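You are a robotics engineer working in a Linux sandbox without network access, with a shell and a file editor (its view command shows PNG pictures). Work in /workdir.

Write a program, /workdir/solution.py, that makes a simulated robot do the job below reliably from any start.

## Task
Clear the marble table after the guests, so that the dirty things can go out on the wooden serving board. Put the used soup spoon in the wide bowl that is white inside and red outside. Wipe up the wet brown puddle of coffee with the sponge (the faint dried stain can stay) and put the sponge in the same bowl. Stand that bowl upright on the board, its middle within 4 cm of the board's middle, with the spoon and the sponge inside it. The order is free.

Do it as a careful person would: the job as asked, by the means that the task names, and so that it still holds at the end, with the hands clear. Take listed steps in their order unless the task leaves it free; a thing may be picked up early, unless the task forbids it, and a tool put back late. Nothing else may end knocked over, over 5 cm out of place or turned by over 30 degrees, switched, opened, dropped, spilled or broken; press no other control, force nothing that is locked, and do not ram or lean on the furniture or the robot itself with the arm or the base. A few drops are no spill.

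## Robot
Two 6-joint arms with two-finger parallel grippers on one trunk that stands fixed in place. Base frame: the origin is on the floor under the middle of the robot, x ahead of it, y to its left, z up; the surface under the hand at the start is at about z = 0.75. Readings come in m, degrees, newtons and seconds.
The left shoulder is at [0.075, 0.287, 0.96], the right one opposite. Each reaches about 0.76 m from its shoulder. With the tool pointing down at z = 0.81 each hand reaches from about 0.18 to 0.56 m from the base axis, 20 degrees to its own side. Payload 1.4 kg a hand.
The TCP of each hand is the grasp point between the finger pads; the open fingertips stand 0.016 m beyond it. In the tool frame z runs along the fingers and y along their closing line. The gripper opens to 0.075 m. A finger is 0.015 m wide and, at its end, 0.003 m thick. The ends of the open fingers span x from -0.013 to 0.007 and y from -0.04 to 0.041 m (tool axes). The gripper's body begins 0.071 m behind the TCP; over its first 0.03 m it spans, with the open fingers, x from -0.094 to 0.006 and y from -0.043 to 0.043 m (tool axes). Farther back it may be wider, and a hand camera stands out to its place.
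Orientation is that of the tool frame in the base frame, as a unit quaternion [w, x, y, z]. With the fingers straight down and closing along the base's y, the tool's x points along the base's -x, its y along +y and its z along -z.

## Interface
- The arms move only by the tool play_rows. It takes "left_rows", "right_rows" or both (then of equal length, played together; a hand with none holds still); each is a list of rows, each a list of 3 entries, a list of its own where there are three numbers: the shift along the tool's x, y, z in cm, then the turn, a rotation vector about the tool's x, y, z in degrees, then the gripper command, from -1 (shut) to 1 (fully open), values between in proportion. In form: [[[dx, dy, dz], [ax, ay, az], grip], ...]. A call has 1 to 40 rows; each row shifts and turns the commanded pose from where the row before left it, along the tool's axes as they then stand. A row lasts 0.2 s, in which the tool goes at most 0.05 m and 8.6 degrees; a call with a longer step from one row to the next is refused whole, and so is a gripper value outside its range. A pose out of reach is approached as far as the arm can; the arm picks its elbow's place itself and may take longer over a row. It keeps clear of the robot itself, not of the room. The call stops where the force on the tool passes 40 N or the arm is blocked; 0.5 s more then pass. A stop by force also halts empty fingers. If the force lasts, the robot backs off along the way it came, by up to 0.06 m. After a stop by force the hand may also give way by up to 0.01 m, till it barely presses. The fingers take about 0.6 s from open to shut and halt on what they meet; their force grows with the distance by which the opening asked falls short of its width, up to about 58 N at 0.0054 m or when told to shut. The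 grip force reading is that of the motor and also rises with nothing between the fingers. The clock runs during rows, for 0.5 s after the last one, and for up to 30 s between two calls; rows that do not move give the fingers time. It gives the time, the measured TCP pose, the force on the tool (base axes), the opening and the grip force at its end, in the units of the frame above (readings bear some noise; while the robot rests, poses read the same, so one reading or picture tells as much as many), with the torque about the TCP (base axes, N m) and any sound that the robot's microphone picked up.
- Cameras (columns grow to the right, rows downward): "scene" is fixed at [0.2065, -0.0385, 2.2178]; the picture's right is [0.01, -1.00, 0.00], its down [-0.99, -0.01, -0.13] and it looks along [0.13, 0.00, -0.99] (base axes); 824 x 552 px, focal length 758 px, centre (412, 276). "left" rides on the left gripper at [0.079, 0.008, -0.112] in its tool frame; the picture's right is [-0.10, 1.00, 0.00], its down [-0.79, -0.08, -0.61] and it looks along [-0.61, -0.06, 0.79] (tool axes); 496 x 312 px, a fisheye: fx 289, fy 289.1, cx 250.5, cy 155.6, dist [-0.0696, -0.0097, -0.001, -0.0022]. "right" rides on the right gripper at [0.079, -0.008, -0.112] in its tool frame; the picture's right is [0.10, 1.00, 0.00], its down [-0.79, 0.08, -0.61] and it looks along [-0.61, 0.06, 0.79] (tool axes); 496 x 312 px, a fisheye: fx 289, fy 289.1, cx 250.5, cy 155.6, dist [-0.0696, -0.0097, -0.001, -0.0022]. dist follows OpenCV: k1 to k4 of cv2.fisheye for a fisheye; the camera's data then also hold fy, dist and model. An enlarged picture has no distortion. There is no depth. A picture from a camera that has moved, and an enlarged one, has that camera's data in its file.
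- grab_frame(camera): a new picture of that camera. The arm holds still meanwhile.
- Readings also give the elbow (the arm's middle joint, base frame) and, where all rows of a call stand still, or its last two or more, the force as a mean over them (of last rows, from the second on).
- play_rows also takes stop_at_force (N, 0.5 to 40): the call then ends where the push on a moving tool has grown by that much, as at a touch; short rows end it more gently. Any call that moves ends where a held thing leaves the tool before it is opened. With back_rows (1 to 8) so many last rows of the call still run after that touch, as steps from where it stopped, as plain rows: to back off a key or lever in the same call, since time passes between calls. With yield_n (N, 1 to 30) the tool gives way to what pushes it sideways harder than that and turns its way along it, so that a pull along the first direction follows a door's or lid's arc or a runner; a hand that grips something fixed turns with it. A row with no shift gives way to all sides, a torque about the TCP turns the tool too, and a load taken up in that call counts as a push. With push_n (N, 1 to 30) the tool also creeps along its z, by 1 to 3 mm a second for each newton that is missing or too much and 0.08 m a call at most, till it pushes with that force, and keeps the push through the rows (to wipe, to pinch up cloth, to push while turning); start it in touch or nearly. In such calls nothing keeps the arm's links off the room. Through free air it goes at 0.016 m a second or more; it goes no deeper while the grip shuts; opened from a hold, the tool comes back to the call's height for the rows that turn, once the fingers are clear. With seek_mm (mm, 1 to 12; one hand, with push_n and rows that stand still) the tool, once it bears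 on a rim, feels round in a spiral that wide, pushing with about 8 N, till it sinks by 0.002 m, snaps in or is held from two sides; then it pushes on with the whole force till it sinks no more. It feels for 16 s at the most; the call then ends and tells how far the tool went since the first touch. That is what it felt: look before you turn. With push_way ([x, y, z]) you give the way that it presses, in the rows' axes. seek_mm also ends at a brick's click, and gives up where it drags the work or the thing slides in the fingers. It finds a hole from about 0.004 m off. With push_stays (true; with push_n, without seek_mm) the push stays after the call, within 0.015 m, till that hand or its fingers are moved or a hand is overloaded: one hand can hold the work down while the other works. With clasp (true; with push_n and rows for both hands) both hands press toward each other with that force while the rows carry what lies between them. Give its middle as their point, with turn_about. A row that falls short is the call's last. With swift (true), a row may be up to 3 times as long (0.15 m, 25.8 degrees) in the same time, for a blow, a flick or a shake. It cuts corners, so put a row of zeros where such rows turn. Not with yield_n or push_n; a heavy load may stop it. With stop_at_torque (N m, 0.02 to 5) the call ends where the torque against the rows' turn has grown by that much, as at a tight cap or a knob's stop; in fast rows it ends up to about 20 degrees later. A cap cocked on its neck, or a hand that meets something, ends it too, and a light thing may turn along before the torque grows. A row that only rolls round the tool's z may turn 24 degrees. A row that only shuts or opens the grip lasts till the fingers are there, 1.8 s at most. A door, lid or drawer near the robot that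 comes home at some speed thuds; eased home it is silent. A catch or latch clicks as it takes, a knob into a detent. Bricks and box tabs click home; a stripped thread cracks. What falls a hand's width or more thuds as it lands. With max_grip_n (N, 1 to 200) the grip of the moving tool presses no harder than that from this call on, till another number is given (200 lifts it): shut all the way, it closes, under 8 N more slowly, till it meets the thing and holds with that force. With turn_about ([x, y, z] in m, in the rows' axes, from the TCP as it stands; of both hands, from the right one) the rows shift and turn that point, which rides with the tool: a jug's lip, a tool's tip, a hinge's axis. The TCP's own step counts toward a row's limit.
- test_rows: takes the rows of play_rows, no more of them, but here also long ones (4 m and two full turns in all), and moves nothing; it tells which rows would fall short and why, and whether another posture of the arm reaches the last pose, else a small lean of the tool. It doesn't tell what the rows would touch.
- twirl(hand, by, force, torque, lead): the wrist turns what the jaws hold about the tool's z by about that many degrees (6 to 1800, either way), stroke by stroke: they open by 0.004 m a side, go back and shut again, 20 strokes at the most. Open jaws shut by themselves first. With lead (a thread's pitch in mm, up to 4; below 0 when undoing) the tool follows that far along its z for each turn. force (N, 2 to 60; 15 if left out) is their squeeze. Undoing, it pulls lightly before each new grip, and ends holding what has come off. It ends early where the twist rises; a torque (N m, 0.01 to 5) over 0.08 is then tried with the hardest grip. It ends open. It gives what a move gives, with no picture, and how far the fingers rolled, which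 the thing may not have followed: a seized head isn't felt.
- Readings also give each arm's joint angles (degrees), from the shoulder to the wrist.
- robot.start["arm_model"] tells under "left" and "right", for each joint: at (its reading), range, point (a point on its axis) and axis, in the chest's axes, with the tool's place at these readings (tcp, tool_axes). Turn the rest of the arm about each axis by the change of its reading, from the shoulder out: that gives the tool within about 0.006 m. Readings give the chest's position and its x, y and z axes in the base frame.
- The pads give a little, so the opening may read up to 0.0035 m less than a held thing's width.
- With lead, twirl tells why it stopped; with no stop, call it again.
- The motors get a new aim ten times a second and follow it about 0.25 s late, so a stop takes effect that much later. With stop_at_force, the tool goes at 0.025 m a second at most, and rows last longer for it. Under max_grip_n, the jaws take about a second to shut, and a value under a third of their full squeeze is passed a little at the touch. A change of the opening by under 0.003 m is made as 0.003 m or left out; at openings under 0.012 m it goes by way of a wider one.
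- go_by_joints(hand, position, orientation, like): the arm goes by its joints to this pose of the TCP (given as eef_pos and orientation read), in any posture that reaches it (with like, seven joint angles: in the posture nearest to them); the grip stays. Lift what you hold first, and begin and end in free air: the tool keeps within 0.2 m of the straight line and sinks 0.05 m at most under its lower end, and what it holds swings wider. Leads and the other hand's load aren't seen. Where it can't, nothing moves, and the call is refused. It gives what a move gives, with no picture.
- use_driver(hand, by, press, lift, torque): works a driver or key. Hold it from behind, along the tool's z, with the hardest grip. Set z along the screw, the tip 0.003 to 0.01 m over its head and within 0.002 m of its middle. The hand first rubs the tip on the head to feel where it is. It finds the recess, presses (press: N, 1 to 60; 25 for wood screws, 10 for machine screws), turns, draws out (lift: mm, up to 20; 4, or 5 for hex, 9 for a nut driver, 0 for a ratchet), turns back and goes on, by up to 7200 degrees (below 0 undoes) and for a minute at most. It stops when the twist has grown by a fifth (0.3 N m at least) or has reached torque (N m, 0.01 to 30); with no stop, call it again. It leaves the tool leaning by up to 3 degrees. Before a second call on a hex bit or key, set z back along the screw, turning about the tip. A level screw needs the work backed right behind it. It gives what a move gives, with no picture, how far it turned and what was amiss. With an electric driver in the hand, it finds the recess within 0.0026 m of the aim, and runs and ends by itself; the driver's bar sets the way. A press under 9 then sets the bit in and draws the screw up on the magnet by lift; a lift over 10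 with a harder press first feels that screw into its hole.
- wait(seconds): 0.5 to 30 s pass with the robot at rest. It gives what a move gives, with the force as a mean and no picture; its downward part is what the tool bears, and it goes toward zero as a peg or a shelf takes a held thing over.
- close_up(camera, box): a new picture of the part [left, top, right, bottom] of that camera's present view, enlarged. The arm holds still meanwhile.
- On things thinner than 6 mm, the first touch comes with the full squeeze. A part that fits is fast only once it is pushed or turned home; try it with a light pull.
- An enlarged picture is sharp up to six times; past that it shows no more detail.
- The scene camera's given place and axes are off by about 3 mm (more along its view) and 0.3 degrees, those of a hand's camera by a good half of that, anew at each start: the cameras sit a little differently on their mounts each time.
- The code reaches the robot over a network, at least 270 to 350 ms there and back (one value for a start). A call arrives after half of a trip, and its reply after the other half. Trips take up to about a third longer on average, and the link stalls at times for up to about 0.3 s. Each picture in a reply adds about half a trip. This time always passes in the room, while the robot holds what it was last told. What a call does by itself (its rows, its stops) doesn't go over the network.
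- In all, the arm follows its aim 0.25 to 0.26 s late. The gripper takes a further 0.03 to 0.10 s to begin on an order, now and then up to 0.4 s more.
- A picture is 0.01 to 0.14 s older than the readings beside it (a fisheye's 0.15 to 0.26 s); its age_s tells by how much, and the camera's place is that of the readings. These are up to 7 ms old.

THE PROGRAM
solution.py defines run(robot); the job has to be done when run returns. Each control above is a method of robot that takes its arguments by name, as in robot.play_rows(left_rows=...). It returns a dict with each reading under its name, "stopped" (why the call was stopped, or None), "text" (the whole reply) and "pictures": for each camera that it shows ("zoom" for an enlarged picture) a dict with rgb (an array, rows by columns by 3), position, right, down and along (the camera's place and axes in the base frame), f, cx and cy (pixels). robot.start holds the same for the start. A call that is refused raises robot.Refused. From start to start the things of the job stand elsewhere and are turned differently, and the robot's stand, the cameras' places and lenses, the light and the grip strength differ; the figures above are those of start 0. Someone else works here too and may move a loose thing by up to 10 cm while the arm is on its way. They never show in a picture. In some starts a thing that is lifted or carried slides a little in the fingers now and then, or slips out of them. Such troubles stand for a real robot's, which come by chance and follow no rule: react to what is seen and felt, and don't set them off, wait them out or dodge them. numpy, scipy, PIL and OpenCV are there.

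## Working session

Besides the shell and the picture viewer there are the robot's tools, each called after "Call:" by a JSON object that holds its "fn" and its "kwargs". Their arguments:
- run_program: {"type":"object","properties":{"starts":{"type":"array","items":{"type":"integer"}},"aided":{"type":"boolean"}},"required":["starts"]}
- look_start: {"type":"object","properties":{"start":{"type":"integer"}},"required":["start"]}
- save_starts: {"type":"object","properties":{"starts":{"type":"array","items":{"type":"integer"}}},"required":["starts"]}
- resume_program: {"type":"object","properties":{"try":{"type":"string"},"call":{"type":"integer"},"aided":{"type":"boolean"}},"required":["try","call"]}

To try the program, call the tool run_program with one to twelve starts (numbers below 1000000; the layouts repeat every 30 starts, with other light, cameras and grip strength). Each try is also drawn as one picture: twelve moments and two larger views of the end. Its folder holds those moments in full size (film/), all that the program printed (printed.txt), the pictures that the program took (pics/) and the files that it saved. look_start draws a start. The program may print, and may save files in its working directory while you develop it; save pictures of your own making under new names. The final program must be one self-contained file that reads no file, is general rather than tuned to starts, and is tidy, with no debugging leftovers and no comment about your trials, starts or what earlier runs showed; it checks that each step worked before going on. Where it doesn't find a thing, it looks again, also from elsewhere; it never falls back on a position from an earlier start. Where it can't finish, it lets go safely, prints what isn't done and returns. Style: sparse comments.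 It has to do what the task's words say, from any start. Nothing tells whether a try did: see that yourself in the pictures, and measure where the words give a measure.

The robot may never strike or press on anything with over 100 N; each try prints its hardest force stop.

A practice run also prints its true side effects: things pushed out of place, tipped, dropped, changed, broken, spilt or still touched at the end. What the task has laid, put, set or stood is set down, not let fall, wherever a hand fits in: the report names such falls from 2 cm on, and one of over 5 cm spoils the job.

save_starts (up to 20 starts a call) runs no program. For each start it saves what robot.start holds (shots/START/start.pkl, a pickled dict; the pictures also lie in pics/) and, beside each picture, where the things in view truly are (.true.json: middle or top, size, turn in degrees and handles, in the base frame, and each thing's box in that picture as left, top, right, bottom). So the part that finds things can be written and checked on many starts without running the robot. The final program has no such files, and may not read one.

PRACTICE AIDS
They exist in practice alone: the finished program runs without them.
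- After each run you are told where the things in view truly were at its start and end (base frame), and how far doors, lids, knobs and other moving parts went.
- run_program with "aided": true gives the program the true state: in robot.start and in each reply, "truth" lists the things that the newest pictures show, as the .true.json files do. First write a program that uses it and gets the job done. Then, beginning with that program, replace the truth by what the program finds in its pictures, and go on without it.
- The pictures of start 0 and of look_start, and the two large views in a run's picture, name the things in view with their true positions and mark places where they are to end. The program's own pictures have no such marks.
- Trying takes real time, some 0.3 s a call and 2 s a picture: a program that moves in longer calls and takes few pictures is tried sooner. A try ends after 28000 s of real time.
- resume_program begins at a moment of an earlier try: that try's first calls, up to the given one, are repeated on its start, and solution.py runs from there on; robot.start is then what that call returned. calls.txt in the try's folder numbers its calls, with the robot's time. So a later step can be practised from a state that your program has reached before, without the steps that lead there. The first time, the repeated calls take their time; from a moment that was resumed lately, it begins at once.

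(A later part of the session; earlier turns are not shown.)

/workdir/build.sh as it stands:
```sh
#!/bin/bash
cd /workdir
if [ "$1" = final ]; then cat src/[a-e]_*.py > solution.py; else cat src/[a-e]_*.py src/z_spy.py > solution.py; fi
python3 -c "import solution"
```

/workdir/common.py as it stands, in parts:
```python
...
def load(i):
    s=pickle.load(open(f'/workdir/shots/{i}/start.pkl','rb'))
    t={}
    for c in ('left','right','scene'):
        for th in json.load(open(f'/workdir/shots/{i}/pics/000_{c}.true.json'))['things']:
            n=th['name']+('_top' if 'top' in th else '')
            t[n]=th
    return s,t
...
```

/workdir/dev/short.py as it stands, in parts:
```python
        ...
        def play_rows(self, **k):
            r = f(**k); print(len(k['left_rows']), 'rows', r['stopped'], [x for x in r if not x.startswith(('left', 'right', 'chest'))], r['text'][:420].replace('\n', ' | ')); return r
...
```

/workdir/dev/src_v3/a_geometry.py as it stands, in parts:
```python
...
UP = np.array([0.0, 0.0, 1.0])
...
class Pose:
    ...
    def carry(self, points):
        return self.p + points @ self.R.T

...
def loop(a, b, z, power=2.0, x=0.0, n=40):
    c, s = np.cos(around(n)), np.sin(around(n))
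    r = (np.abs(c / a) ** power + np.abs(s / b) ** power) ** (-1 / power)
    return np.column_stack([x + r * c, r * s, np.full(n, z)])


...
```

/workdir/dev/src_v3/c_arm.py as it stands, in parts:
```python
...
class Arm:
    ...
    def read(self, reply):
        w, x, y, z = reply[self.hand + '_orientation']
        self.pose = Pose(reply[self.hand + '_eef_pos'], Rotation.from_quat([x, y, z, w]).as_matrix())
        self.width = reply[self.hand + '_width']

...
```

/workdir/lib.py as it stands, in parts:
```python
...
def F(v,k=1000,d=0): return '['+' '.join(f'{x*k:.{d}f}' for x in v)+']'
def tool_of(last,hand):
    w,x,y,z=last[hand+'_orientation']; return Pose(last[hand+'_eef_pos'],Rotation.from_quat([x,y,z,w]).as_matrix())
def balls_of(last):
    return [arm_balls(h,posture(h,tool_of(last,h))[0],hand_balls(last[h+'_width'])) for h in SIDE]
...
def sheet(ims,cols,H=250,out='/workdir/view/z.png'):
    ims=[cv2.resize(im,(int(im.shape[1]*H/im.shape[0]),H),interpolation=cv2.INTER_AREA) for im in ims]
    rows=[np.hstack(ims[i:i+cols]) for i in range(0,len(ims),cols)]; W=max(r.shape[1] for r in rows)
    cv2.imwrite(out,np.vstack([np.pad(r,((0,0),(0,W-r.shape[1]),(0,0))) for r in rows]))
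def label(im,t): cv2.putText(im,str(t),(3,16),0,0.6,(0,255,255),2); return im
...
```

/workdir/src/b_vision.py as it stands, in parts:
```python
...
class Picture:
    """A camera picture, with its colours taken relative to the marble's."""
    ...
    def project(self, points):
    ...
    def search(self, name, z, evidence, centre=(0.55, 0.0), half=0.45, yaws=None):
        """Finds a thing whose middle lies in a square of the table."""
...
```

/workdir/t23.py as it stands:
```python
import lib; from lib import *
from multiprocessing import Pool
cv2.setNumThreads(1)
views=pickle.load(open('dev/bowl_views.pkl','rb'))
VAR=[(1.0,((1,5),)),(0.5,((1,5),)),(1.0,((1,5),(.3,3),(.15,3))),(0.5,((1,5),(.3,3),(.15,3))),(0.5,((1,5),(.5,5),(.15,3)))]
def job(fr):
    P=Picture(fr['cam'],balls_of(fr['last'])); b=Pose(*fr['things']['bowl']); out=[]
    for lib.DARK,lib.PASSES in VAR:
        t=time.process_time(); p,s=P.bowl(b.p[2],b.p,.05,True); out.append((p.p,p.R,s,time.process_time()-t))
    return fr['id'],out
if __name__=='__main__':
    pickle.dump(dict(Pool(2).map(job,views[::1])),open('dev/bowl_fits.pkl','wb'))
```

```bash
cd /workdir && (OMP_NUM_THREADS=1 OPENBLAS_NUM_THREADS=1 nohup python3 t23.py > /tmp/t23.log 2>&1 &) ; for s in 6; do grep -v '^\.\.\.' runs/018_start$s/printed.txt | sed -n 1,110p | cut -c1-200; done
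```

```text
#1 3s l travel<park p[200 450 1000] err[0 0 0] rot[0.1 0.0 0.1] F[2 2 1] w75.0 g0 
#2 5s r travel<park p[200 -449 1002] err[0 1 2] rot[0.1 -0.2 0.3] F[2 -1 3] w75.0 g0 
#3 pic scene survey spoon[339 -37 759]t0y-57 bowl[499 83 792]t0y-46 sponge[525 309 766]top0.782
#4 pic zoom look_into_bowl
#5 pic zoom survey
== survey {'bowl': ('[498 86 750]', 0), 'board': ('[622 -169 750]', 43), 'sponge': ('[524 312 750]', 29), 'spoon': ('[342 -33 750]', -57)} in  coffee 4360 sponge 
   bowl:1.32 board:0.96 bowl:1.29 handle:0.01 sponge:0.00 edge:0.00 sponge:0.96 edge:0.93 spoon:0.92 
-- plan_bowl ease 0.96 right 0.2s
#6 16s r travel<approach p[399 -20 897] err[-4 -1 -3] rot[0.0 0.6 0.2] F[2 2 2] w46.1 g0 
#7 17s r line<approach p[413 -6 873] err[-3 2 -2] rot[0.1 0.4 0.4] F[-3 -5 0] w46.1 g0 
#8 pic right sight bowl[431 143 792]t0y-46 board[624 -173 759]t0y43
   found [451 127 768] yaw 0 shift [-47 41] sure 0.65
the bowl is not where it was
#9 20s r jaws<recover p[416 -6 875] err[-0 2 0] rot[0.2 -0.0 0.3] F[-2 -3 0] w75.0 g0 
#10 22s r recover<run p[392 -32 945] err[0 0 1] rot[0.1 0.2 0.3] F[-0 -0 -3] w75.0 g0 
#11 29s r travel<park p[199 -451 1001] err[-1 -1 1] rot[-0.3 0.1 0.2] F[2 -1 0] w75.0 g0 
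#12 pic scene survey
#13 pic zoom look_into_bowl
#14 pic zoom survey
== survey {'bowl': ('[430 144 750]', 0), 'board': ('[622 -170 750]', 43), 'sponge': ('[524 312 750]', 29), 'spoon': ('[342 -34 750]', -56)} in  coffee 2428 sponge 
   bowl:1.32 board:0.96 bowl:1.30 handle:0.02 sponge:0.00 edge:0.00 sponge:0.96 edge:0.93 spoon:0.89 
-- plan_bowl ease 0.94 right 0.3s
#15 36s r travel<approach p[323 47 899] err[-1 -3 -1] rot[-0.7 0.4 -0.1] F[-3 -1 2] w46.1 g0 
#16 37s r line<approach p[335 61 873] err[-1 -1 -2] rot[-0.6 0.1 -0.1] F[-3 -4 1] w46.1 g0 
#17 pic right sight
   found [437 159 759] yaw 0 shift [7 15] sure 0.57
#18 40s r line<approach p[353 82 860] err[-0 -0 1] rot[0.2 -0.2 -0.1] F[-3 -3 0] w46.1 g0 
#19 pic right sight
   found [423 155 766] yaw 0 shift [-14 0] sure 0.55
#20 43s r line<place_bowl p[366 101 820] err[-0 -0 0] rot[0.0 -0.0 0.1] F[-3 -4 2] w46.1 g0 
#21 44s r jaws<close_on p[367 102 820] err[1 1 1] rot[0.1 0.1 0.0] F[-3 -4 1] w11.8 g51 
#22 46s r bear<place_bowl p[372 109 828] err[5 8 8] rot[1.9 -1.3 -0.0] F[-2 -3 -4] w11.0 g50 
#23 47s r line<carry_to p[369 104 867] err[2 3 1] rot[0.6 -0.2 0.0] F[2 2 -8] w11.0 g51 
#24 49s r line<carry_to p[387 65 864] err[-1 -1 -1] rot[-0.0 0.3 0.3] F[3 5 -7] w11.0 g51 
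#25 51s r line<carry_to p[407 30 865] err[-2 -1 -1] rot[-0.0 0.5 0.5] F[7 5 -6] w11.0 g51 
#26 52s r line<carry_to p[429 -6 864] err[-2 -2 -2] rot[0.0 0.5 0.4] F[4 5 -5] w11.0 g52 
#27 54s r line<carry_to p[450 -39 863] err[-2 -1 -3] rot[0.1 0.6 0.4] F[0 1 -7] w11.0 g51 
#28 56s r line<carry_to p[475 -74 866] err[1 -1 -0] rot[0.3 0.3 0.1] F[-8 -2 -4] w11.0 g51 
#29 57s r line<carry_to p[495 -109 864] err[-2 -1 -1] rot[0.2 0.6 0.1] F[-8 -3 -4] w11.0 g52 
#30 59s r line<carry_to p[518 -143 866] err[-1 -0 1] rot[0.3 0.0 0.3] F[-6 -1 -6] w11.0 g51 
#31 60s r line<carry_to p[542 -176 866] err[-0 1 0] rot[0.3 0.1 0.5] F[-7 -2 -6] w11.0 g51 
#32 pic scene board_is_gone bowl[615 -168 833]t7y-78
   board gone False
#33 63s r line<place_bowl p[544 -176 846] err[1 1 3] rot[0.3 -0.1 0.4] F[3 -0 -3] w11.0 g51 
#34 65s r place_bowl<run p[543 -178 842] err[1 -1 4] rot[0.1 -0.6 0.5] F[-4 -1 4] w11.0 g51 
#35 66s r jaws<let_go p[543 -177 840] err[0 -0 3] rot[0.1 -0.6 0.5] F[0 -1 1] w46.1 g0 
#36 68s r line<place_bowl p[488 -192 920] err[1 -0 1] rot[-0.1 0.0 0.2] F[4 1 -1] w46.1 g0 
#37 72s r travel<park p[200 -450 1001] err[-0 -0 1] rot[-0.3 -0.0 0.0] F[-0 2 -3] w46.1 g0 
#38 pic scene survey bowl[614 -167 810]t0y-75
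#39 pic zoom look_into_bowl
#40 77s l travel<survey p[270 148 1016] err[-0 -1 1] rot[-0.3 0.7 -0.2] F[-1 1 -2] w75.0 g0 
#41 pic left survey
#42 80s l travel<park p[201 448 1000] err[1 -2 -0] rot[-0.0 -0.3 -0.0] F[5 2 3] w75.0 g0 
#43 84s r travel<survey p[269 -150 1013] err[-1 -0 -2] rot[-0.5 0.2 0.0] F[-1 -2 -2] w75.0 g0 
#44 pic right survey
#45 88s r travel<park p[198 -452 1000] err[-2 -2 0] rot[-0.5 0.2 0.2] F[5 -3 3] w75.0 g0 
#46 pic zoom survey
== survey {'bowl': ('[620 -166 750]', 0), 'sponge': ('[524 312 750]', 29), 'spoon': ('[342 -34 750]', -57), 'board': ('[600 -188 750]', 44)} in  coffee 4537 sponge 
   bowl:1.39 board:0.49 bowl:1.29 handle:0.01 sponge:0.00 edge:0.00 sponge:0.96 edge:0.93 spoon:0.87 board:0.17 board:0.64 
-- plan_bowl ease 0.97 right 0.2s
#47 95s r travel<approach p[485 -210 899] err[-1 0 -1] rot[-0.5 0.2 -0.1] F[-2 -1 -0] w46.1 g0 
#48 96s r line<approach p[503 -206 876] err[1 0 1] rot[-0.4 -0.3 0.0] F[-5 -1 2] w46.1 g0 
#49 pic right sight
   found [629 -155 767] yaw -0 shift [9 11] sure 0.41
#50 99s r line<approach p[519 -194 861] err[-1 -1 -2] rot[-0.0 0.6 -0.3] F[-5 -2 0] w46.1 g0 
#51 pic right sight
   found [629 -155 766] yaw -0 shift [5 2] sure 0.39
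#52 102s r line<place_bowl p[553 -185 815] err[-0 -0 2] rot[0.2 -0.0 0.1] F[-5 -1 1] w46.1 g0 
#53 103s r jaws<close_on p[562 -181 824] err[9 3 11] rot[1.0 -2.3 0.1] F[-2 -0 3] w10.2 g51 
#54 105s r bear<place_bowl p[564 -182 826] err[11 3 13] rot[1.1 -2.8 0.3] F[-4 -2 -3] w10.2 g51 
#55 107s r line<carry_to p[556 -184 861] err[3 1 2] rot[0.4 -0.8 0.4] F[-2 -1 -8] w10.2 g51 
#56 108s r line<carry_to p[531 -207 858] err[-2 -0 -1] rot[-0.0 0.4 -0.2] F[6 3 -7] w10.2 g51 
#57 pic scene board_is_gone bowl[587 -180 844]t13y-64
   board gone False
#58 111s r line<place_bowl p[534 -206 838] err[2 0 3] rot[0.1 -0.3 0.3] F[0 0 -2] w10.2 g51 
#59 113s r place_bowl<run p[530 -206 827] err[-3 0 -3] rot[0.2 0.8 0.3] F[1 1 4] w10.2 g51 
#60 114s r jaws<let_go p[529 -207 826] err[-3 -1 -4] rot[0.2 0.7 0.3] F[1 1 1] w46.2 g0 
#61 116s r line<place_bowl p[478 -220 914] err[1 1 1] rot[0.3 0.0 0.2] F[4 1 -0] w46.2 g0 
#62 122s r travel<park p[199 -450 1001] err[-1 -0 1] rot[0.0 0.1 -0.2] F[1 -0 -1] w46.2 g0 
#63 pic scene survey bowl[585 -189 810]t0y-77
#64 pic zoom look_into_bowl
#65 pic zoom survey
== survey {'bowl': ('[586 -184 768]', 0), 'board': ('[621 -169 750]', 43), 'sponge': ('[524 312 750]', 29), 'spoon': ('[341 -33 750]', -57)} in  coffee 4531 sponge 
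   bowl:1.38 board:0.71 bowl:1.33 handle:0.01 sponge:0.00 edge:0.00 sponge:0.97 edge:0.93 spoon:0.87 
-- plan_bowl ease 0.97 right 0.2s
#66 131s r travel<approach p[450 -229 917] err[-1 -1 -1] rot[-0.5 0.4 -0.2] F[-0 -0 2] w46.2 g0 
#67 133s r line<approach p[466 -226 891] err[-3 -2 -2] rot[-0.4 0.3 -0.0] F[-4 -0 0] w46.2 g0 
#68 pic right sight
   found [599 -177 769] yaw -0 shift [13 7] sure 0.42
#69 136s r line<approach p[491 -215 867] err[1 1 2] rot[-0.0 -0.3 0.1] F[-3 -2 2] w46.2 g0 
#70 pic right sight
   found [597 -175 768] yaw -0 shift [3 4] sure 0.45
#71 139s r line<place_bowl p[520 -203 814] err[-1 1 -0] rot[-0.1 0.1 -0.2] F[-4 -1 2] w46.2 g0 
#72 140s r jaws<close_on p[532 -200 824] err[11 5 9] rot[0.8 -2.4 -0.5] F[-1 -0 2] w10.4 g51 
#73 142s r bear<place_bowl p[534 -201 826] err[13 4 11] rot[0.8 -3.0 -0.6] F[-0 1 -1] w10.4 g51 
#74 143s r line<carry_to p[523 -203 844] err[2 1 1] rot[0.1 -0.5 -0.5] F[3 1 -9] w10.4 g51 
#75 145s r line<carry_to p[557 -190 845] err[2 -1 2] rot[0.5 -0.2 0.1] F[-8 -2 -5] w10.4 g51 
#76 pic scene board_is_gone bowl[614 -165 832]t11y-64
   board gone False
#77 147s r line<place_bowl p[560 -188 828] err[4 2 8] rot[0.4 -1.4 0.1] F[1 0 -2] w10.4 g51 
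#78 149s r place_bowl<run p[559 -188 825] err[4 2 10] rot[0.5 -1.7 -0.2] F[-7 -3 5] w10.4 g51 
#79 152s r jaws<let_go p[559 -188 826] err[4 1 11] rot[0.6 -1.6 -0.4] F[-0 0 -0] w46.4 g0 
#80 154s r line<place_bowl p[499 -203 897] err[-1 1 0] rot[-0.3 0.1 -0.1] F[4 -0 -1] w46.4 g0 
#81 160s r travel<park p[200 -450 1002] err[0 1 2] rot[0.1 -0.0 0.3] F[2 -1 -2] w46.4 g0 
#82 pic scene survey bowl[619 -172 810]t0y-75
#83 pic zoom look_into_bowl
#84 pic zoom survey
== survey {'bowl': ('[620 -168 768]', 0), 'board': ('[620 -177 750]', 46), 'sponge': ('[524 312 750]', 29), 'spoon': ('[341 -34 750]', -57)} in  coffee 4532 sponge 
   bowl:1.37 board:0.55 bowl:1.34 handle:0.01 sponge:0.00 edge:0.00 sponge:0.96 edge:0.93 spoon:0.87 
-- plan_spoon ease 0.45 right 0.3s
```

```bash
cd /workdir && for d in runs/017_* runs/018_* runs/020_*; do python3 - $d <<'E'
import sys,re
d=sys.argv[1]; L=open(d+'/printed.txt').read().split('\n'); 
for i,l in enumerate(L):
    if 'bear<place_bowl' in l:
        w0=re.search(r' w([\d.]+)',L[i-1])[1]; e0=re.search(r'err(\[.*?\])',L[i-1])[1]; ws=[]; pic=''
        for m in L[i:i+16]:
            if 'carry_to' in m or 'bear<' in m: ws.append(re.search(r' w([\d.]+)',m)[1])
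            if 'board_is_gone' in m and 'pic' in m:
                k=re.search(r'bowl\[.*?\]t\d+',m); pic=k[0] if k else ''
            if 'place_bowl<run' in m: e=re.search(r'err(\[.*?\]).*(F\[.*?\])',m); end=e[1]+e[2]; break
        prev=[re.search(r'found (\[.*?\])',m)[1] for m in L[max(0,i-12):i] if 'found' in m]
        print(d[5:],l.split()[2],'seen',prev[-1],'close',w0,e0,'widths',*ws,pic,'down',end)
E
done
```

```text
017_start0 r seen [599 -13 738] close 10.4 [3 3 5] widths 10.4 10.4 10.4 10.4 10.4 10.4 10.4 bowl[508 -222 833]t6 down [3 0 4]F[-1 -0 5]
017_start1 r seen [629 13 758] close 10.8 [5 3 4] widths 10.6 10.6 10.6 10.6 11.1 10.9 10.9 10.9 10.9 bowl[433 -245 833]t9 down [2 2 1]F[-3 -2 4]
017_start10 r seen [505 -89 738] close 10.4 [4 -0 3] widths 10.4 10.4 10.4 10.4 10.4 10.4 10.4 10.6 bowl[403 -335 831]t7 down [5 -2 3]F[1 -2 2]
017_start16 r seen [559 27 762] close 11.0 [5 5 8] widths 10.6 10.6 10.6 10.6 10.6 10.6 10.6 10.6 bowl[548 -243 831]t6 down [6 -0 6]F[-2 1 5]
017_start9 r seen [543 -29 738] close 10.6 [6 4 4] widths 10.6 10.6 10.6 10.6 10.6 10.6 10.6 10.6 bowl[390 -252 835]t6 down [4 1 2]F[-3 -2 8]
018_start11 r seen [595 31 750] close 10.4 [6 3 5] widths 10.4 10.4 10.2 10.2 10.2 10.2 10.2 10.2 bowl[519 -252 835]t7 down [1 -1 3]F[-3 -0 4]
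018_start12 l seen [615 72 734] close 11.1 [5 -2 5] widths 11.1 11.1 11.1  down [2 0 7]F[-2 1 5]
018_start12 r seen [586 77 766] close 11.7 [1 0 6] widths 10.8 10.8 10.8 10.8 10.8 10.8 10.8 bowl[727 -99 832]t8 down [6 5 11]F[7 4 4]
018_start13 r seen [605 15 734] close 9.8 [7 5 10] widths 9.8 9.8 9.8 10.1 10.9 10.9 10.9 10.9 bowl[436 -242 830]t12 down [10 4 9]F[-1 -0 6]
018_start14 r seen [543 -57 766] close 10.8 [5 1 6] widths 10.8 12.4 12.1 12.1 12.1 12.1 12.1 12.1 bowl[528 -331 817]t12 down [10 2 10]F[-0 1 2]
018_start14 r seen [567 -323 776] close 10.1 [11 -1 8] widths 10.1 10.1 10.1 bowl[532 -339 829]t10 down [6 -3 9]F[-2 0 4]
018_start15 r seen [669 33 750] close 10.5 [6 1 5] widths 10.5 10.5 10.5 10.5 10.5 10.5 10.5 10.5 bowl[545 -195 834]t5 down [1 2 2]F[-1 -0 4]
018_start17 l seen [585 13 734] close 11.0 [2 -2 4] widths 10.8 10.8 10.8 10.8 10.8 10.8 10.8 10.8 bowl[377 -214 830]t2 down [-0 -2 9]F[-1 2 5]
018_start2 r seen [559 30 766] close 10.3 [6 5 8] widths 10.3 10.3 10.3 10.3 10.3 10.5 10.5 10.8 bowl[517 -256 825]t12 down [5 1 6]F[-1 0 4]
018_start3 r seen [592 47 734] close 10.2 [4 5 4] widths 10.2 10.2 10.2 10.2 10.2 10.2 10.2 10.2 10.2 bowl[411 -255 839]t7 down [4 -1 3]F[2 1 1]
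018_start4 r seen [615 -9 750] close 10.9 [7 2 4] widths 10.8 10.8 20.4 11.3 11.3 11.3 11.3 11.3 11.3 bowl[516 -296 821]t8 down [8 1 8]F[-8 0 6]
018_start5 r seen [655 41 766] close 10.3 [7 5 8] widths 10.3 10.3 10.3 10.3 10.3 10.3 10.3 10.3 bowl[544 -202 835]t9 down [3 3 5]F[-6 -1 5]
018_start6 r seen [423 155 766] close 11.8 [1 1 1] widths 11.0 11.0 11.0 11.0 11.0 11.0 11.0 11.0 11.0 11.0 bowl[615 -168 833]t7 down [1 -1 4]F[-4 -1 4]
018_start6 r seen [629 -155 766] close 10.2 [9 3 11] widths 10.2 10.2 10.2 bowl[587 -180 844]t13 down [-3 0 -3]F[1 1 4]
018_start6 r seen [597 -175 768] close 10.4 [11 5 9] widths 10.4 10.4 10.4 bowl[614 -165 832]t11 down [4 2 10]F[-7 -3 5]
018_start8 r seen [622 -38 734] close 12.0 [1 2 4] widths 12.0 12.0 12.0 12.0 12.0 12.0 12.0 bowl[515 -248 835]t2 down [-0 -0 2]F[-1 1 6]
020_start13 r seen [605 15 734] close 9.8 [6 5 9] widths 9.8 9.8 9.8 9.8 9.8 9.8 9.8 10.1 bowl[433 -241 827]t12 down [8 4 6]F[0 -2 4]
020_start14 r seen [543 -55 766] close 11.2 [5 2 6] widths 11.0 11.0 11.0 11.0 11.0 11.0 11.0 11.0 bowl[529 -326 829]t8 down [6 2 6]F[-2 -0 5]
020_start18 r seen [557 3 750] close 10.8 [2 2 3] widths 10.8 12.0 11.9 11.9 11.9 11.9 11.9 bowl[574 -231 815]t9 down [8 -1 10]F[-6 -0 5]
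020_start31 r seen [633 21 758] close 10.1 [5 3 5] widths 10.1 10.1 10.1 10.1 10.1 10.1 10.1 10.1 10.1 bowl[438 -241 840]t6 down [0 3 2]F[-3 -1 2]
020_start33 r seen [661 11 734] close 10.2 [3 4 5] widths 10.2 10.5 10.5 10.5 10.5 10.5 10.5 10.5 10.5 10.5 bowl[400 -247 832]t10 down [4 2 3]F[-1 -1 4]
020_start36 r seen [497 113 750] close 9.9 [9 8 10] widths 9.9 9.9 9.9 9.9 9.9 9.9 9.9 9.9 bowl[599 -156 833]t13 down [3 -1 8]F[-2 -0 4]
020_start37 r seen [539 35 750] close 11.5 [2 0 4] widths 11.4 11.4 11.4 11.4 11.4 11.4 11.4 11.4 bowl[401 -208 830]t6 down [8 2 7]F[-2 0 4]
020_start40 r seen [502 -84 734] close 10.4 [5 2 4] widths 10.4 10.4 10.4 10.4 10.4 10.4 10.4 10.4 bowl[398 -332 835]t5 down [3 -2 4]F[-4 -0 6]
020_start42 r seen [540 37 766] close 11.8 [4 3 9] widths 11.2 11.2 13.2 13.2 13.2 13.4 13.7 bowl[714 -103 820]t22 down [7 2 15]F[2 -0 5]
020_start43 r seen [615 -3 742] close 10.1 [5 2 5] widths 10.1 10.1 10.1 10.1 10.1 10.3 10.3 10.6 bowl[441 -260 832]t8 down [3 -2 3]F[-2 1 5]
020_start46 r seen [555 43 766] close 12.1 [-1 -1 1] widths 11.3 11.3 11.3 11.3 11.3 11.3 11.3 11.3 bowl[543 -238 833]t6 down [2 -1 4]F[-4 -0 6]
020_start8 r seen [558 14 734] close 10.8 [9 5 11] widths 10.6 10.8 10.8 10.8 10.8 10.8 10.8 10.8 bowl[512 -268 822]t3 down [8 0 10]F[-4 1 6]
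```

```bash
cd /workdir && cat > solution.py <<'E'
import numpy as np
def run(robot):
    def show(r):
        print([l for l in r['text'].split('\n') if not l.startswith('left') and not l.startswith('chest')], '\n')
    show(robot.start)
    g = 2 * 0.036 / 0.075 - 1
    show(robot.play_rows(right_rows=[[[0, 0, 0], [0, 0, 0], g]], max_grip_n=200))
    show(robot.play_rows(right_rows=[[[0, 0, -1.5], [0, 0, 0], g]] * 7))
    show(robot.play_rows(right_rows=[[[0, 0, 0], [0, 0, 0], g]]))
    print('FAR')
    for k in range(2):
        r = robot.play_rows(right_rows=[[[0, 0, 0], [0, 0, 0], g]]); show(r)
    from scipy.spatial.transform import Rotation
    w, x, y, z = r['right_orientation']; R = Rotation.from_quat([x, y, z, w]).as_matrix()
    d = (R.T @ np.array([2.0, 0, 2.0])).tolist()
    show(robot.play_rows(right_rows=[[d, [0, 0, 0], g]] * 12))
    show(robot.play_rows(right_rows=[[[-v for v in d], [0, 0, 0], g]] * 12))
E
cat /tmp/t23.log
```

```text
(no output)
```

Call:
{"fn": "resume_program", "kwargs": {"try": "020_start42", "call": 195}}

```text
start 42: the program ran to its end; ended at 370 s after 7 calls; force stops 0; side effects: none; picture: runs/021_start42/film.png
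truly, at the start (base frame, m): soup spoon middle [0.399, -0.092, 0.759], turned -64.0 degrees; noodle bowl middle [0.545, 0.028, 0.792], turned 44.0 degrees; sponge middle [0.476, 0.289, 0.766]; wooden serving board top [0.73, -0.114, 0.768], turned -125.0 degrees
truly, at the end (base frame, m): soup spoon middle [0.805, -0.112, 0.839], turned 169.0 degrees; noodle bowl middle [0.731, -0.102, 0.81], turned 36.0 degrees; sponge middle [0.733, -0.106, 0.817]; wooden serving board middle [0.754, -0.125, 0.759], turned -127.0 degrees
joint angles: [12.2, 33.6, 0.0, 89.1, 19.7, 87.9, 87.1]', 'right_elbow: [0.2221, -0.265, 1.18]', "right joints allow a turn about the tool's z of: [30.0, -210.0]"] 

['time: 362.2', 'right_eef_pos: [0.5855, -0.1351, 0.9073]', 'right_orientation: [0.195, 0.571, 0.755, 0.257]', 'right_ft_force: [5.0, 1.5, -0.2]', 'right_mean force: [4.89, 2.13, -0.27]', 'right_ft_torque: [-0.03, -0.05, -0.11]', 'right_width: 0.0361', 'right_grip_force: 0.1', 'right_joint angles: [12.2, 33.6, 0.0, 89.1, 19.7, 87.9, 87.1]', 'right_elbow: [0.2221, -0.265, 1.18]', "right joints allow a turn about the tool's z of: [30.0, -210.0]"] 

FAR
['time: 363.2', 'right_eef_pos: [0.5855, -0.1351, 0.9073]', 'right_orientation: [0.195, 0.571, 0.755, 0.257]', 'right_ft_force: [4.4, 1.4, 0.5]', 'right_mean force: [4.47, 1.66, -0.58]', 'right_ft_torque: [0.01, -0.04, -0.08]', 'right_width: 0.0361', 'right_grip_force: 0.0', 'right_joint angles: [12.2, 33.6, 0.0, 89.1, 19.7, 87.9, 87.1]', 'right_elbow: [0.2221, -0.265, 1.18]', "right joints allow a turn about the tool's z of: [30.0, -210.0]"] 

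['time: 364.2', 'right_eef_pos: [0.5855, -0.1352, 0.9073]', 'right_orientation: [0.195, 0.571, 0.755, 0.257]', 'right_ft_force: [5.5, 1.4, -0.4]', 'right_mean force: [4.48, 1.63, -0.44]', 'right_ft_torque: [-0.04, -0.05, -0.1]', 'right_width: 0.0361', 'right_grip_force: 0.1', 'right_joint angles: [12.2, 33.6, 0.0, 89.1, 19.7, 87.9, 87.1]', 'right_elbow: [0.2221, -0.265, 1.18]', "right joints allow a turn about the tool's z of: [30.0, -210.0]"] 

['time: 366.2', 'right_eef_pos: [0.6691, -0.1351, 1.0044]', 'right_orientation: [0.205, 0.567, 0.752, 0.267]', 'right_ft_force: [-5.3, 0.8, -0.5]', 'right_ft_torque: [-0.03, -0.09, -0.09]', 'right_width: 0.0361', 'right_grip_force: 0.1', 'right_joint angles: [10.3, 61.1, 0.0, 18.6, 61.1, 86.8, 85.5]', 'right_elbow: [0.307, -0.2551, 1.0882]', "right hand out of reach, approached as far as the arm can: row 5 (row 5: the arm can't take that pose from this posture; short by 0.024 m and 0.0 degrees)", "right joints allow a turn about the tool's z of: [0.0, 0.0]"] 

['time: 369.5', 'right_eef_pos: [0.4492, -0.1344, 0.7834]', 'right_orientation: [0.224, 0.565, 0.737, 0.296]', 'right_ft_force: [-3.0, -5.5, 13.0]', 'right_ft_torque: [-0.27, 0.31, 0.03]', 'right_width: 0.0358', 'right_grip_force: 0.1', 'right_joint angles: [17.7, 30.1, 0.0, 140.1, -33.8, 91.6, 92.1]', 'right_elbow: [0.205, -0.254, 1.1881]', "right joints allow a turn about the tool's z of: [20.0, -220.0]"]
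```

```bash
cd /workdir && head -c 2600 runs/021_start42/printed.txt; ./build.sh; cat /tmp/t23.log; ls -la dev/bowl_fits.pkl
```

```text
['time: 356.9', 'right_eef_pos: [0.6544, -0.1152, 0.851]', 'right_orientation: [0.192, 0.572, 0.754, 0.258]', 'right_ft_force: [2.6, 1.2, 4.6]', 'right_ft_torque: [-0.21, -0.06, -0.03]', 'right_width: 0.0123', 'right_grip_force: 51.2', 'right_joint angles: [12.7, 54.5, 0.0, 65.8, 22.2, 87.9, 87.8]', 'right_elbow: [0.2892, -0.2481, 1.1129]', "right joints allow a turn about the tool's z of: [30.0, -210.0]"] 

['time: 358.9', 'right_eef_pos: [0.6546, -0.1158, 0.8527]', 'right_orientation: [0.194, 0.569, 0.756, 0.258]', 'right_ft_force: [0.7, -0.3, 0.0]', 'right_mean force: [0.29, -0.14, -0.14]', 'right_ft_torque: [0.0, 0.0, -0.02]', 'right_width: 0.0361', 'right_grip_force: 0.1', 'right_joint angles: [12.6, 54.4, 0.0, 65.8, 22.2, 87.9, 87.2]', 'right_elbow: [0.289, -0.2491, 1.114]', "right hand out of reach, approached as far as the arm can: row 1 (row 1: the arm can't take that pose from this posture; short by 0.0 m and 3.0 degrees)", "right joints allow a turn about the tool's z of: [30.0, -210.0]"] 

['time: 361.2', 'right_eef_pos: [0.5855, -0.1351, 0.9074]', 'right_orientation: [0.196, 0.57, 0.755, 0.257]', 'right_ft_force: [6.6, 2.3, -1.0]', 'right_ft_torque: [-0.03, -0.06, -0.07]', 'right_width: 0.0361', 'right_grip_force: 0.1', 'right_joint angles: [12.2, 33.6, 0.0, 89.1, 19.7, 87.9, 87.1]', 'right_elbow: [0.2221, -0.265, 1.18]', "right joints allow a turn about the tool's z of: [30.0, -210.0]"] 

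['time: 362.2', 'right_eef_pos: [0.5855, -0.1351, 0.9073]', 'right_orientation: [0.195, 0.571, 0.755, 0.257]', 'right_ft_force: [5.0, 1.5, -0.2]', 'right_mean force: [4.89, 2.13, -0.27]', 'right_ft_torque: [-0.03, -0.05, -0.11]', 'right_width: 0.0361', 'right_grip_force: 0.1', 'right_joint angles: [12.2, 33.6, 0.0, 89.1, 19.7, 87.9, 87.1]', 'right_elbow: [0.2221, -0.265, 1.18]', "right joints allow a turn about the tool's z of: [30.0, -210.0]"] 

FAR
['time: 363.2', 'right_eef_pos: [0.5855, -0.1351, 0.9073]', 'right_orientation: [0.195, 0.571, 0.755, 0.257]', 'right_ft_force: [4.4, 1.4, 0.5]', 'right_mean force: [4.47, 1.66, -0.58]', 'right_ft_torque: [0.01, -0.04, -0.08]', 'right_width: 0.0361', 'right_grip_force: 0.0', 'right_joint angles: [12.2, 33.6, 0.0, 89.1, 19.7, 87.9, 87.1]', 'right_elbow: [0.2221, -0.265, 1.18]', "right joints allow a turn about the tool's z of: [30.0, -210.0]"] 

['time: 364.2', 'right_eef_pos: [0.5855, -0.1352, 0.9073]', 'right_orientation: [0.195, 0.571, 0.755, 0.257]', 'right_ft_force: [5.5, 1.4, -0.4]', 'right_mean force: [4.48, 1.63, -0.44]', 'right_ft_torque: [-0.04, -0.05, -0.1]', 'right_width: 0.0361', 'right_grip_force:-rw-r--r-- 1 agent agent 221538 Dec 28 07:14 dev/bowl_fits.pkl
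```

```bash
cd /workdir && cat > t24.py <<'E'
from lib import *
views=pickle.load(open('dev/bowl_views.pkl','rb')); fits=pickle.load(open('dev/bowl_fits.pkl','rb'))
seqs=[]; last=None
for fr in views:
    key=(fr['id'].split(':')[0],fr['who'][1]); 
    if last is None or key!=last[0] or fr['n']-last[1]>2: seqs.append([])
    seqs[-1].append(fr); last=(key,fr['n'])
for kind in ('approach','lower_into_bowl'):
  for v in range(5):
    dev=[]; sure=[]; offs=[]
    for s in seqs:
        if s[0]['who'][1]!=kind or s[0]['id'].startswith('020/42') and s[0]['n']>205: continue
        o=[]
        for fr in s:
            b=Pose(*fr['things']['bowl']); p,R,sc,_=fits[fr['id']][v]; sure.append(sc)
            h='left' if np.linalg.norm(fr['cam']['position']-fr['last']['left_eef_pos'])<.16 else 'right'
            tool=tool_of(fr['last'],h); u=tool.p-b.p; u[2]=0
            at=u/np.linalg.norm(u)*.08+.06*UP if kind=='approach' else .045*UP
            if fr is s[0]: at0=at
            d=Pose(p,R).carry(at0)-b.p-at0; o.append(d@tool.R*[1,np.sign(tool.R[2,1]) if kind=='approach' else 1,1] if kind=='approach' else d)
        if len(o)>1 and np.linalg.norm(o[0])<.045: dev.append(o[-1]-o[0]); offs.append(o[-1])
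    dev=np.abs(dev); print(kind,v,len(dev),'change far->near median',F(np.median(dev,0),1000,1),'p90',F(np.percentile(dev,90,0)),'max',F(dev.max(0)),'offset mean',F(np.mean(offs,0)),'sd',F(np.std(offs,0)),'sure',F(np.sort(sure)[:8],1,2))
rows=[]
for fr in views:
    f=fits[fr['id']]; c=[Pose(p,R).carry(.085*UP) for p,R,_,_ in f]
    rows.append((np.ptp(c,axis=0).max(),min(x[2] for x in f),fr))
rows.sort(key=lambda r:-r[0]); ims=[]
for d,s,fr in rows[:14]+sorted(rows,key=lambda r:r[1])[:6]:
    P=Picture(fr['cam'],balls_of(fr['last'])); im=P.cam['rgb'][...,::-1].copy(); b=Pose(*fr['things']['bowl'])
    print(fr['id'],*[f"{F(Pose(p,R).carry(.085*UP)-b.carry(.085*UP))}{sc:.2f}" for p,R,sc,_ in fits[fr['id']]])
    for v,col in ((0,(0,0,255)),(2,(255,255,0)),(3,(0,255,255))):
        cv2.polylines(im,[P.project(Pose(*fits[fr['id']][v][:2]).carry(loop(.095,.095,.085,n=90))).round().astype(np.int32)],True,col,1)
    ims.append(label(im,fr['id']))
sheet(ims,5,230)
E
python3 t24.py
```

```text
approach 0 37 change far->near median [3.0 1.2 1.1] p90 [7 6 17] max [12 35 24] offset mean [-5 3 5] sd [11 12 8] sure [0.29 0.36 0.36 0.36 0.37 0.37 0.37 0.38]
approach 1 36 change far->near median [2.9 1.2 1.0] p90 [7 5 16] max [8 35 22] offset mean [-4 3 4] sd [10 11 8] sure [0.33 0.36 0.36 0.36 0.37 0.37 0.37 0.37]
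approach 2 37 change far->near median [3.5 1.2 4.0] p90 [6 3 10] max [14 36 27] offset mean [-5 3 4] sd [10 12 8] sure [0.32 0.37 0.38 0.38 0.38 0.39 0.40 0.40]
approach 3 36 change far->near median [3.2 1.2 3.4] p90 [6 3 7] max [10 36 27] offset mean [-4 2 4] sd [10 12 9] sure [0.36 0.37 0.38 0.38 0.38 0.39 0.40 0.40]
approach 4 36 change far->near median [2.0 1.2 4.0] p90 [5 3 8] max [12 37 30] offset mean [-3 3 4] sd [10 10 10] sure [0.37 0.37 0.38 0.38 0.38 0.39 0.41 0.41]
lower_into_bowl 0 61 change far->near median [2.0 2.0 0.2] p90 [6 10 9] max [28 30 18] offset mean [5 6 -2] sd [10 9 5] sure [0.06 0.07 0.15 0.20 0.21 0.23 0.23 0.24]
lower_into_bowl 1 63 change far->near median [2.0 2.0 0.2] p90 [6 8 9] max [26 30 17] offset mean [5 5 -2] sd [10 9 5] sure [0.06 0.07 0.15 0.20 0.21 0.23 0.25 0.25]
lower_into_bowl 2 61 change far->near median [1.4 2.0 0.3] p90 [7 6 5] max [27 30 16] offset mean [4 6 -2] sd [9 9 5] sure [0.08 0.09 0.15 0.20 0.22 0.24 0.24 0.24]
lower_into_bowl 3 63 change far->near median [1.4 1.6 0.8] p90 [5 6 5] max [27 29 16] offset mean [4 6 -1] sd [9 9 5] sure [0.06 0.09 0.15 0.20 0.22 0.24 0.26 0.26]
lower_into_bowl 4 62 change far->near median [1.6 1.5 0.4] p90 [5 5 3] max [29 31 18] offset mean [4 5 -1] sd [9 8 5] sure [0.07 0.09 0.15 0.21 0.21 0.24 0.26 0.26]
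018/6:172 [50 -47 28]0.26 [0 -2 9]0.26 [50 -43 27]0.28 [0 -2 3]0.34 [0 0 4]0.35
017/9:44 [32 -18 21]0.06 [50 14 20]0.06 [50 22 17]0.08 [46 30 22]0.06 [50 24 15]0.07
018/8:186 [42 16 13]0.29 [-6 -4 -8]0.31 [42 16 13]0.30 [-4 -4 -8]0.32 [-4 -4 -9]0.32
017/0:42 [50 -32 25]0.07 [50 -32 25]0.07 [50 9 24]0.09 [50 9 24]0.09 [50 12 26]0.09
018/12:185 [-6 22 17]0.38 [38 50 7]0.37 [4 20 16]0.39 [36 50 8]0.40 [38 50 7]0.39
017/16:133 [-6 12 -0]0.39 [-6 12 -0]0.39 [-8 30 -7]0.41 [-8 30 -7]0.41 [-4 -2 4]0.45
018/6:174 [28 -24 -10]0.33 [10 -10 -1]0.35 [28 -24 -6]0.35 [-2 2 5]0.46 [-2 2 5]0.47
020/8:19 [-10 -30 -19]0.36 [-10 -30 -19]0.36 [-12 -32 -20]0.38 [-12 -32 -20]0.38 [14 -8 -31]0.43
018/14:133 [-16 -4 18]0.31 [6 -6 1]0.31 [-16 -4 18]0.31 [4 -6 3]0.36 [4 -6 5]0.35
018/4:144 [0 18 -10]0.44 [0 18 -10]0.44 [0 20 -12]0.44 [0 20 -12]0.44 [4 -0 -5]0.48
020/46:10 [14 -6 1]0.47 [6 -2 9]0.47 [16 -6 1]0.49 [-2 0 14]0.59 [0 0 13]0.58
020/8:17 [-8 -20 -18]0.41 [-8 -20 -18]0.41 [-12 -20 -15]0.43 [-12 -20 -15]0.43 [6 -8 -27]0.46
018/2:59 [30 14 -4]0.24 [30 12 -4]0.25 [34 16 -5]0.24 [16 10 1]0.26 [24 10 -2]0.26
020/14:43 [22 24 -2]0.34 [22 24 -2]0.34 [26 34 -7]0.35 [26 34 -7]0.35 [28 42 -11]0.35
017/9:44 [32 -18 21]0.06 [50 14 20]0.06 [50 22 17]0.08 [46 30 22]0.06 [50 24 15]0.07
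017/0:42 [50 -32 25]0.07 [50 -32 25]0.07 [50 9 24]0.09 [50 9 24]0.09 [50 12 26]0.09
018/14:63 [48 13 -6]0.15 [48 13 -6]0.15 [50 19 -9]0.15 [50 19 -9]0.15 [48 15 -8]0.15
017/9:46 [22 42 -15]0.20 [22 42 -15]0.20 [32 39 -17]0.20 [32 39 -17]0.20 [34 39 -17]0.21
017/0:44 [12 26 -13]0.21 [12 26 -13]0.21 [18 34 -17]0.22 [18 34 -17]0.22 [20 35 -18]0.21
020/8:53 [14 26 -22]0.23 [14 26 -22]0.23 [6 16 -15]0.24 [6 16 -15]0.24 [8 20 -16]0.24
```

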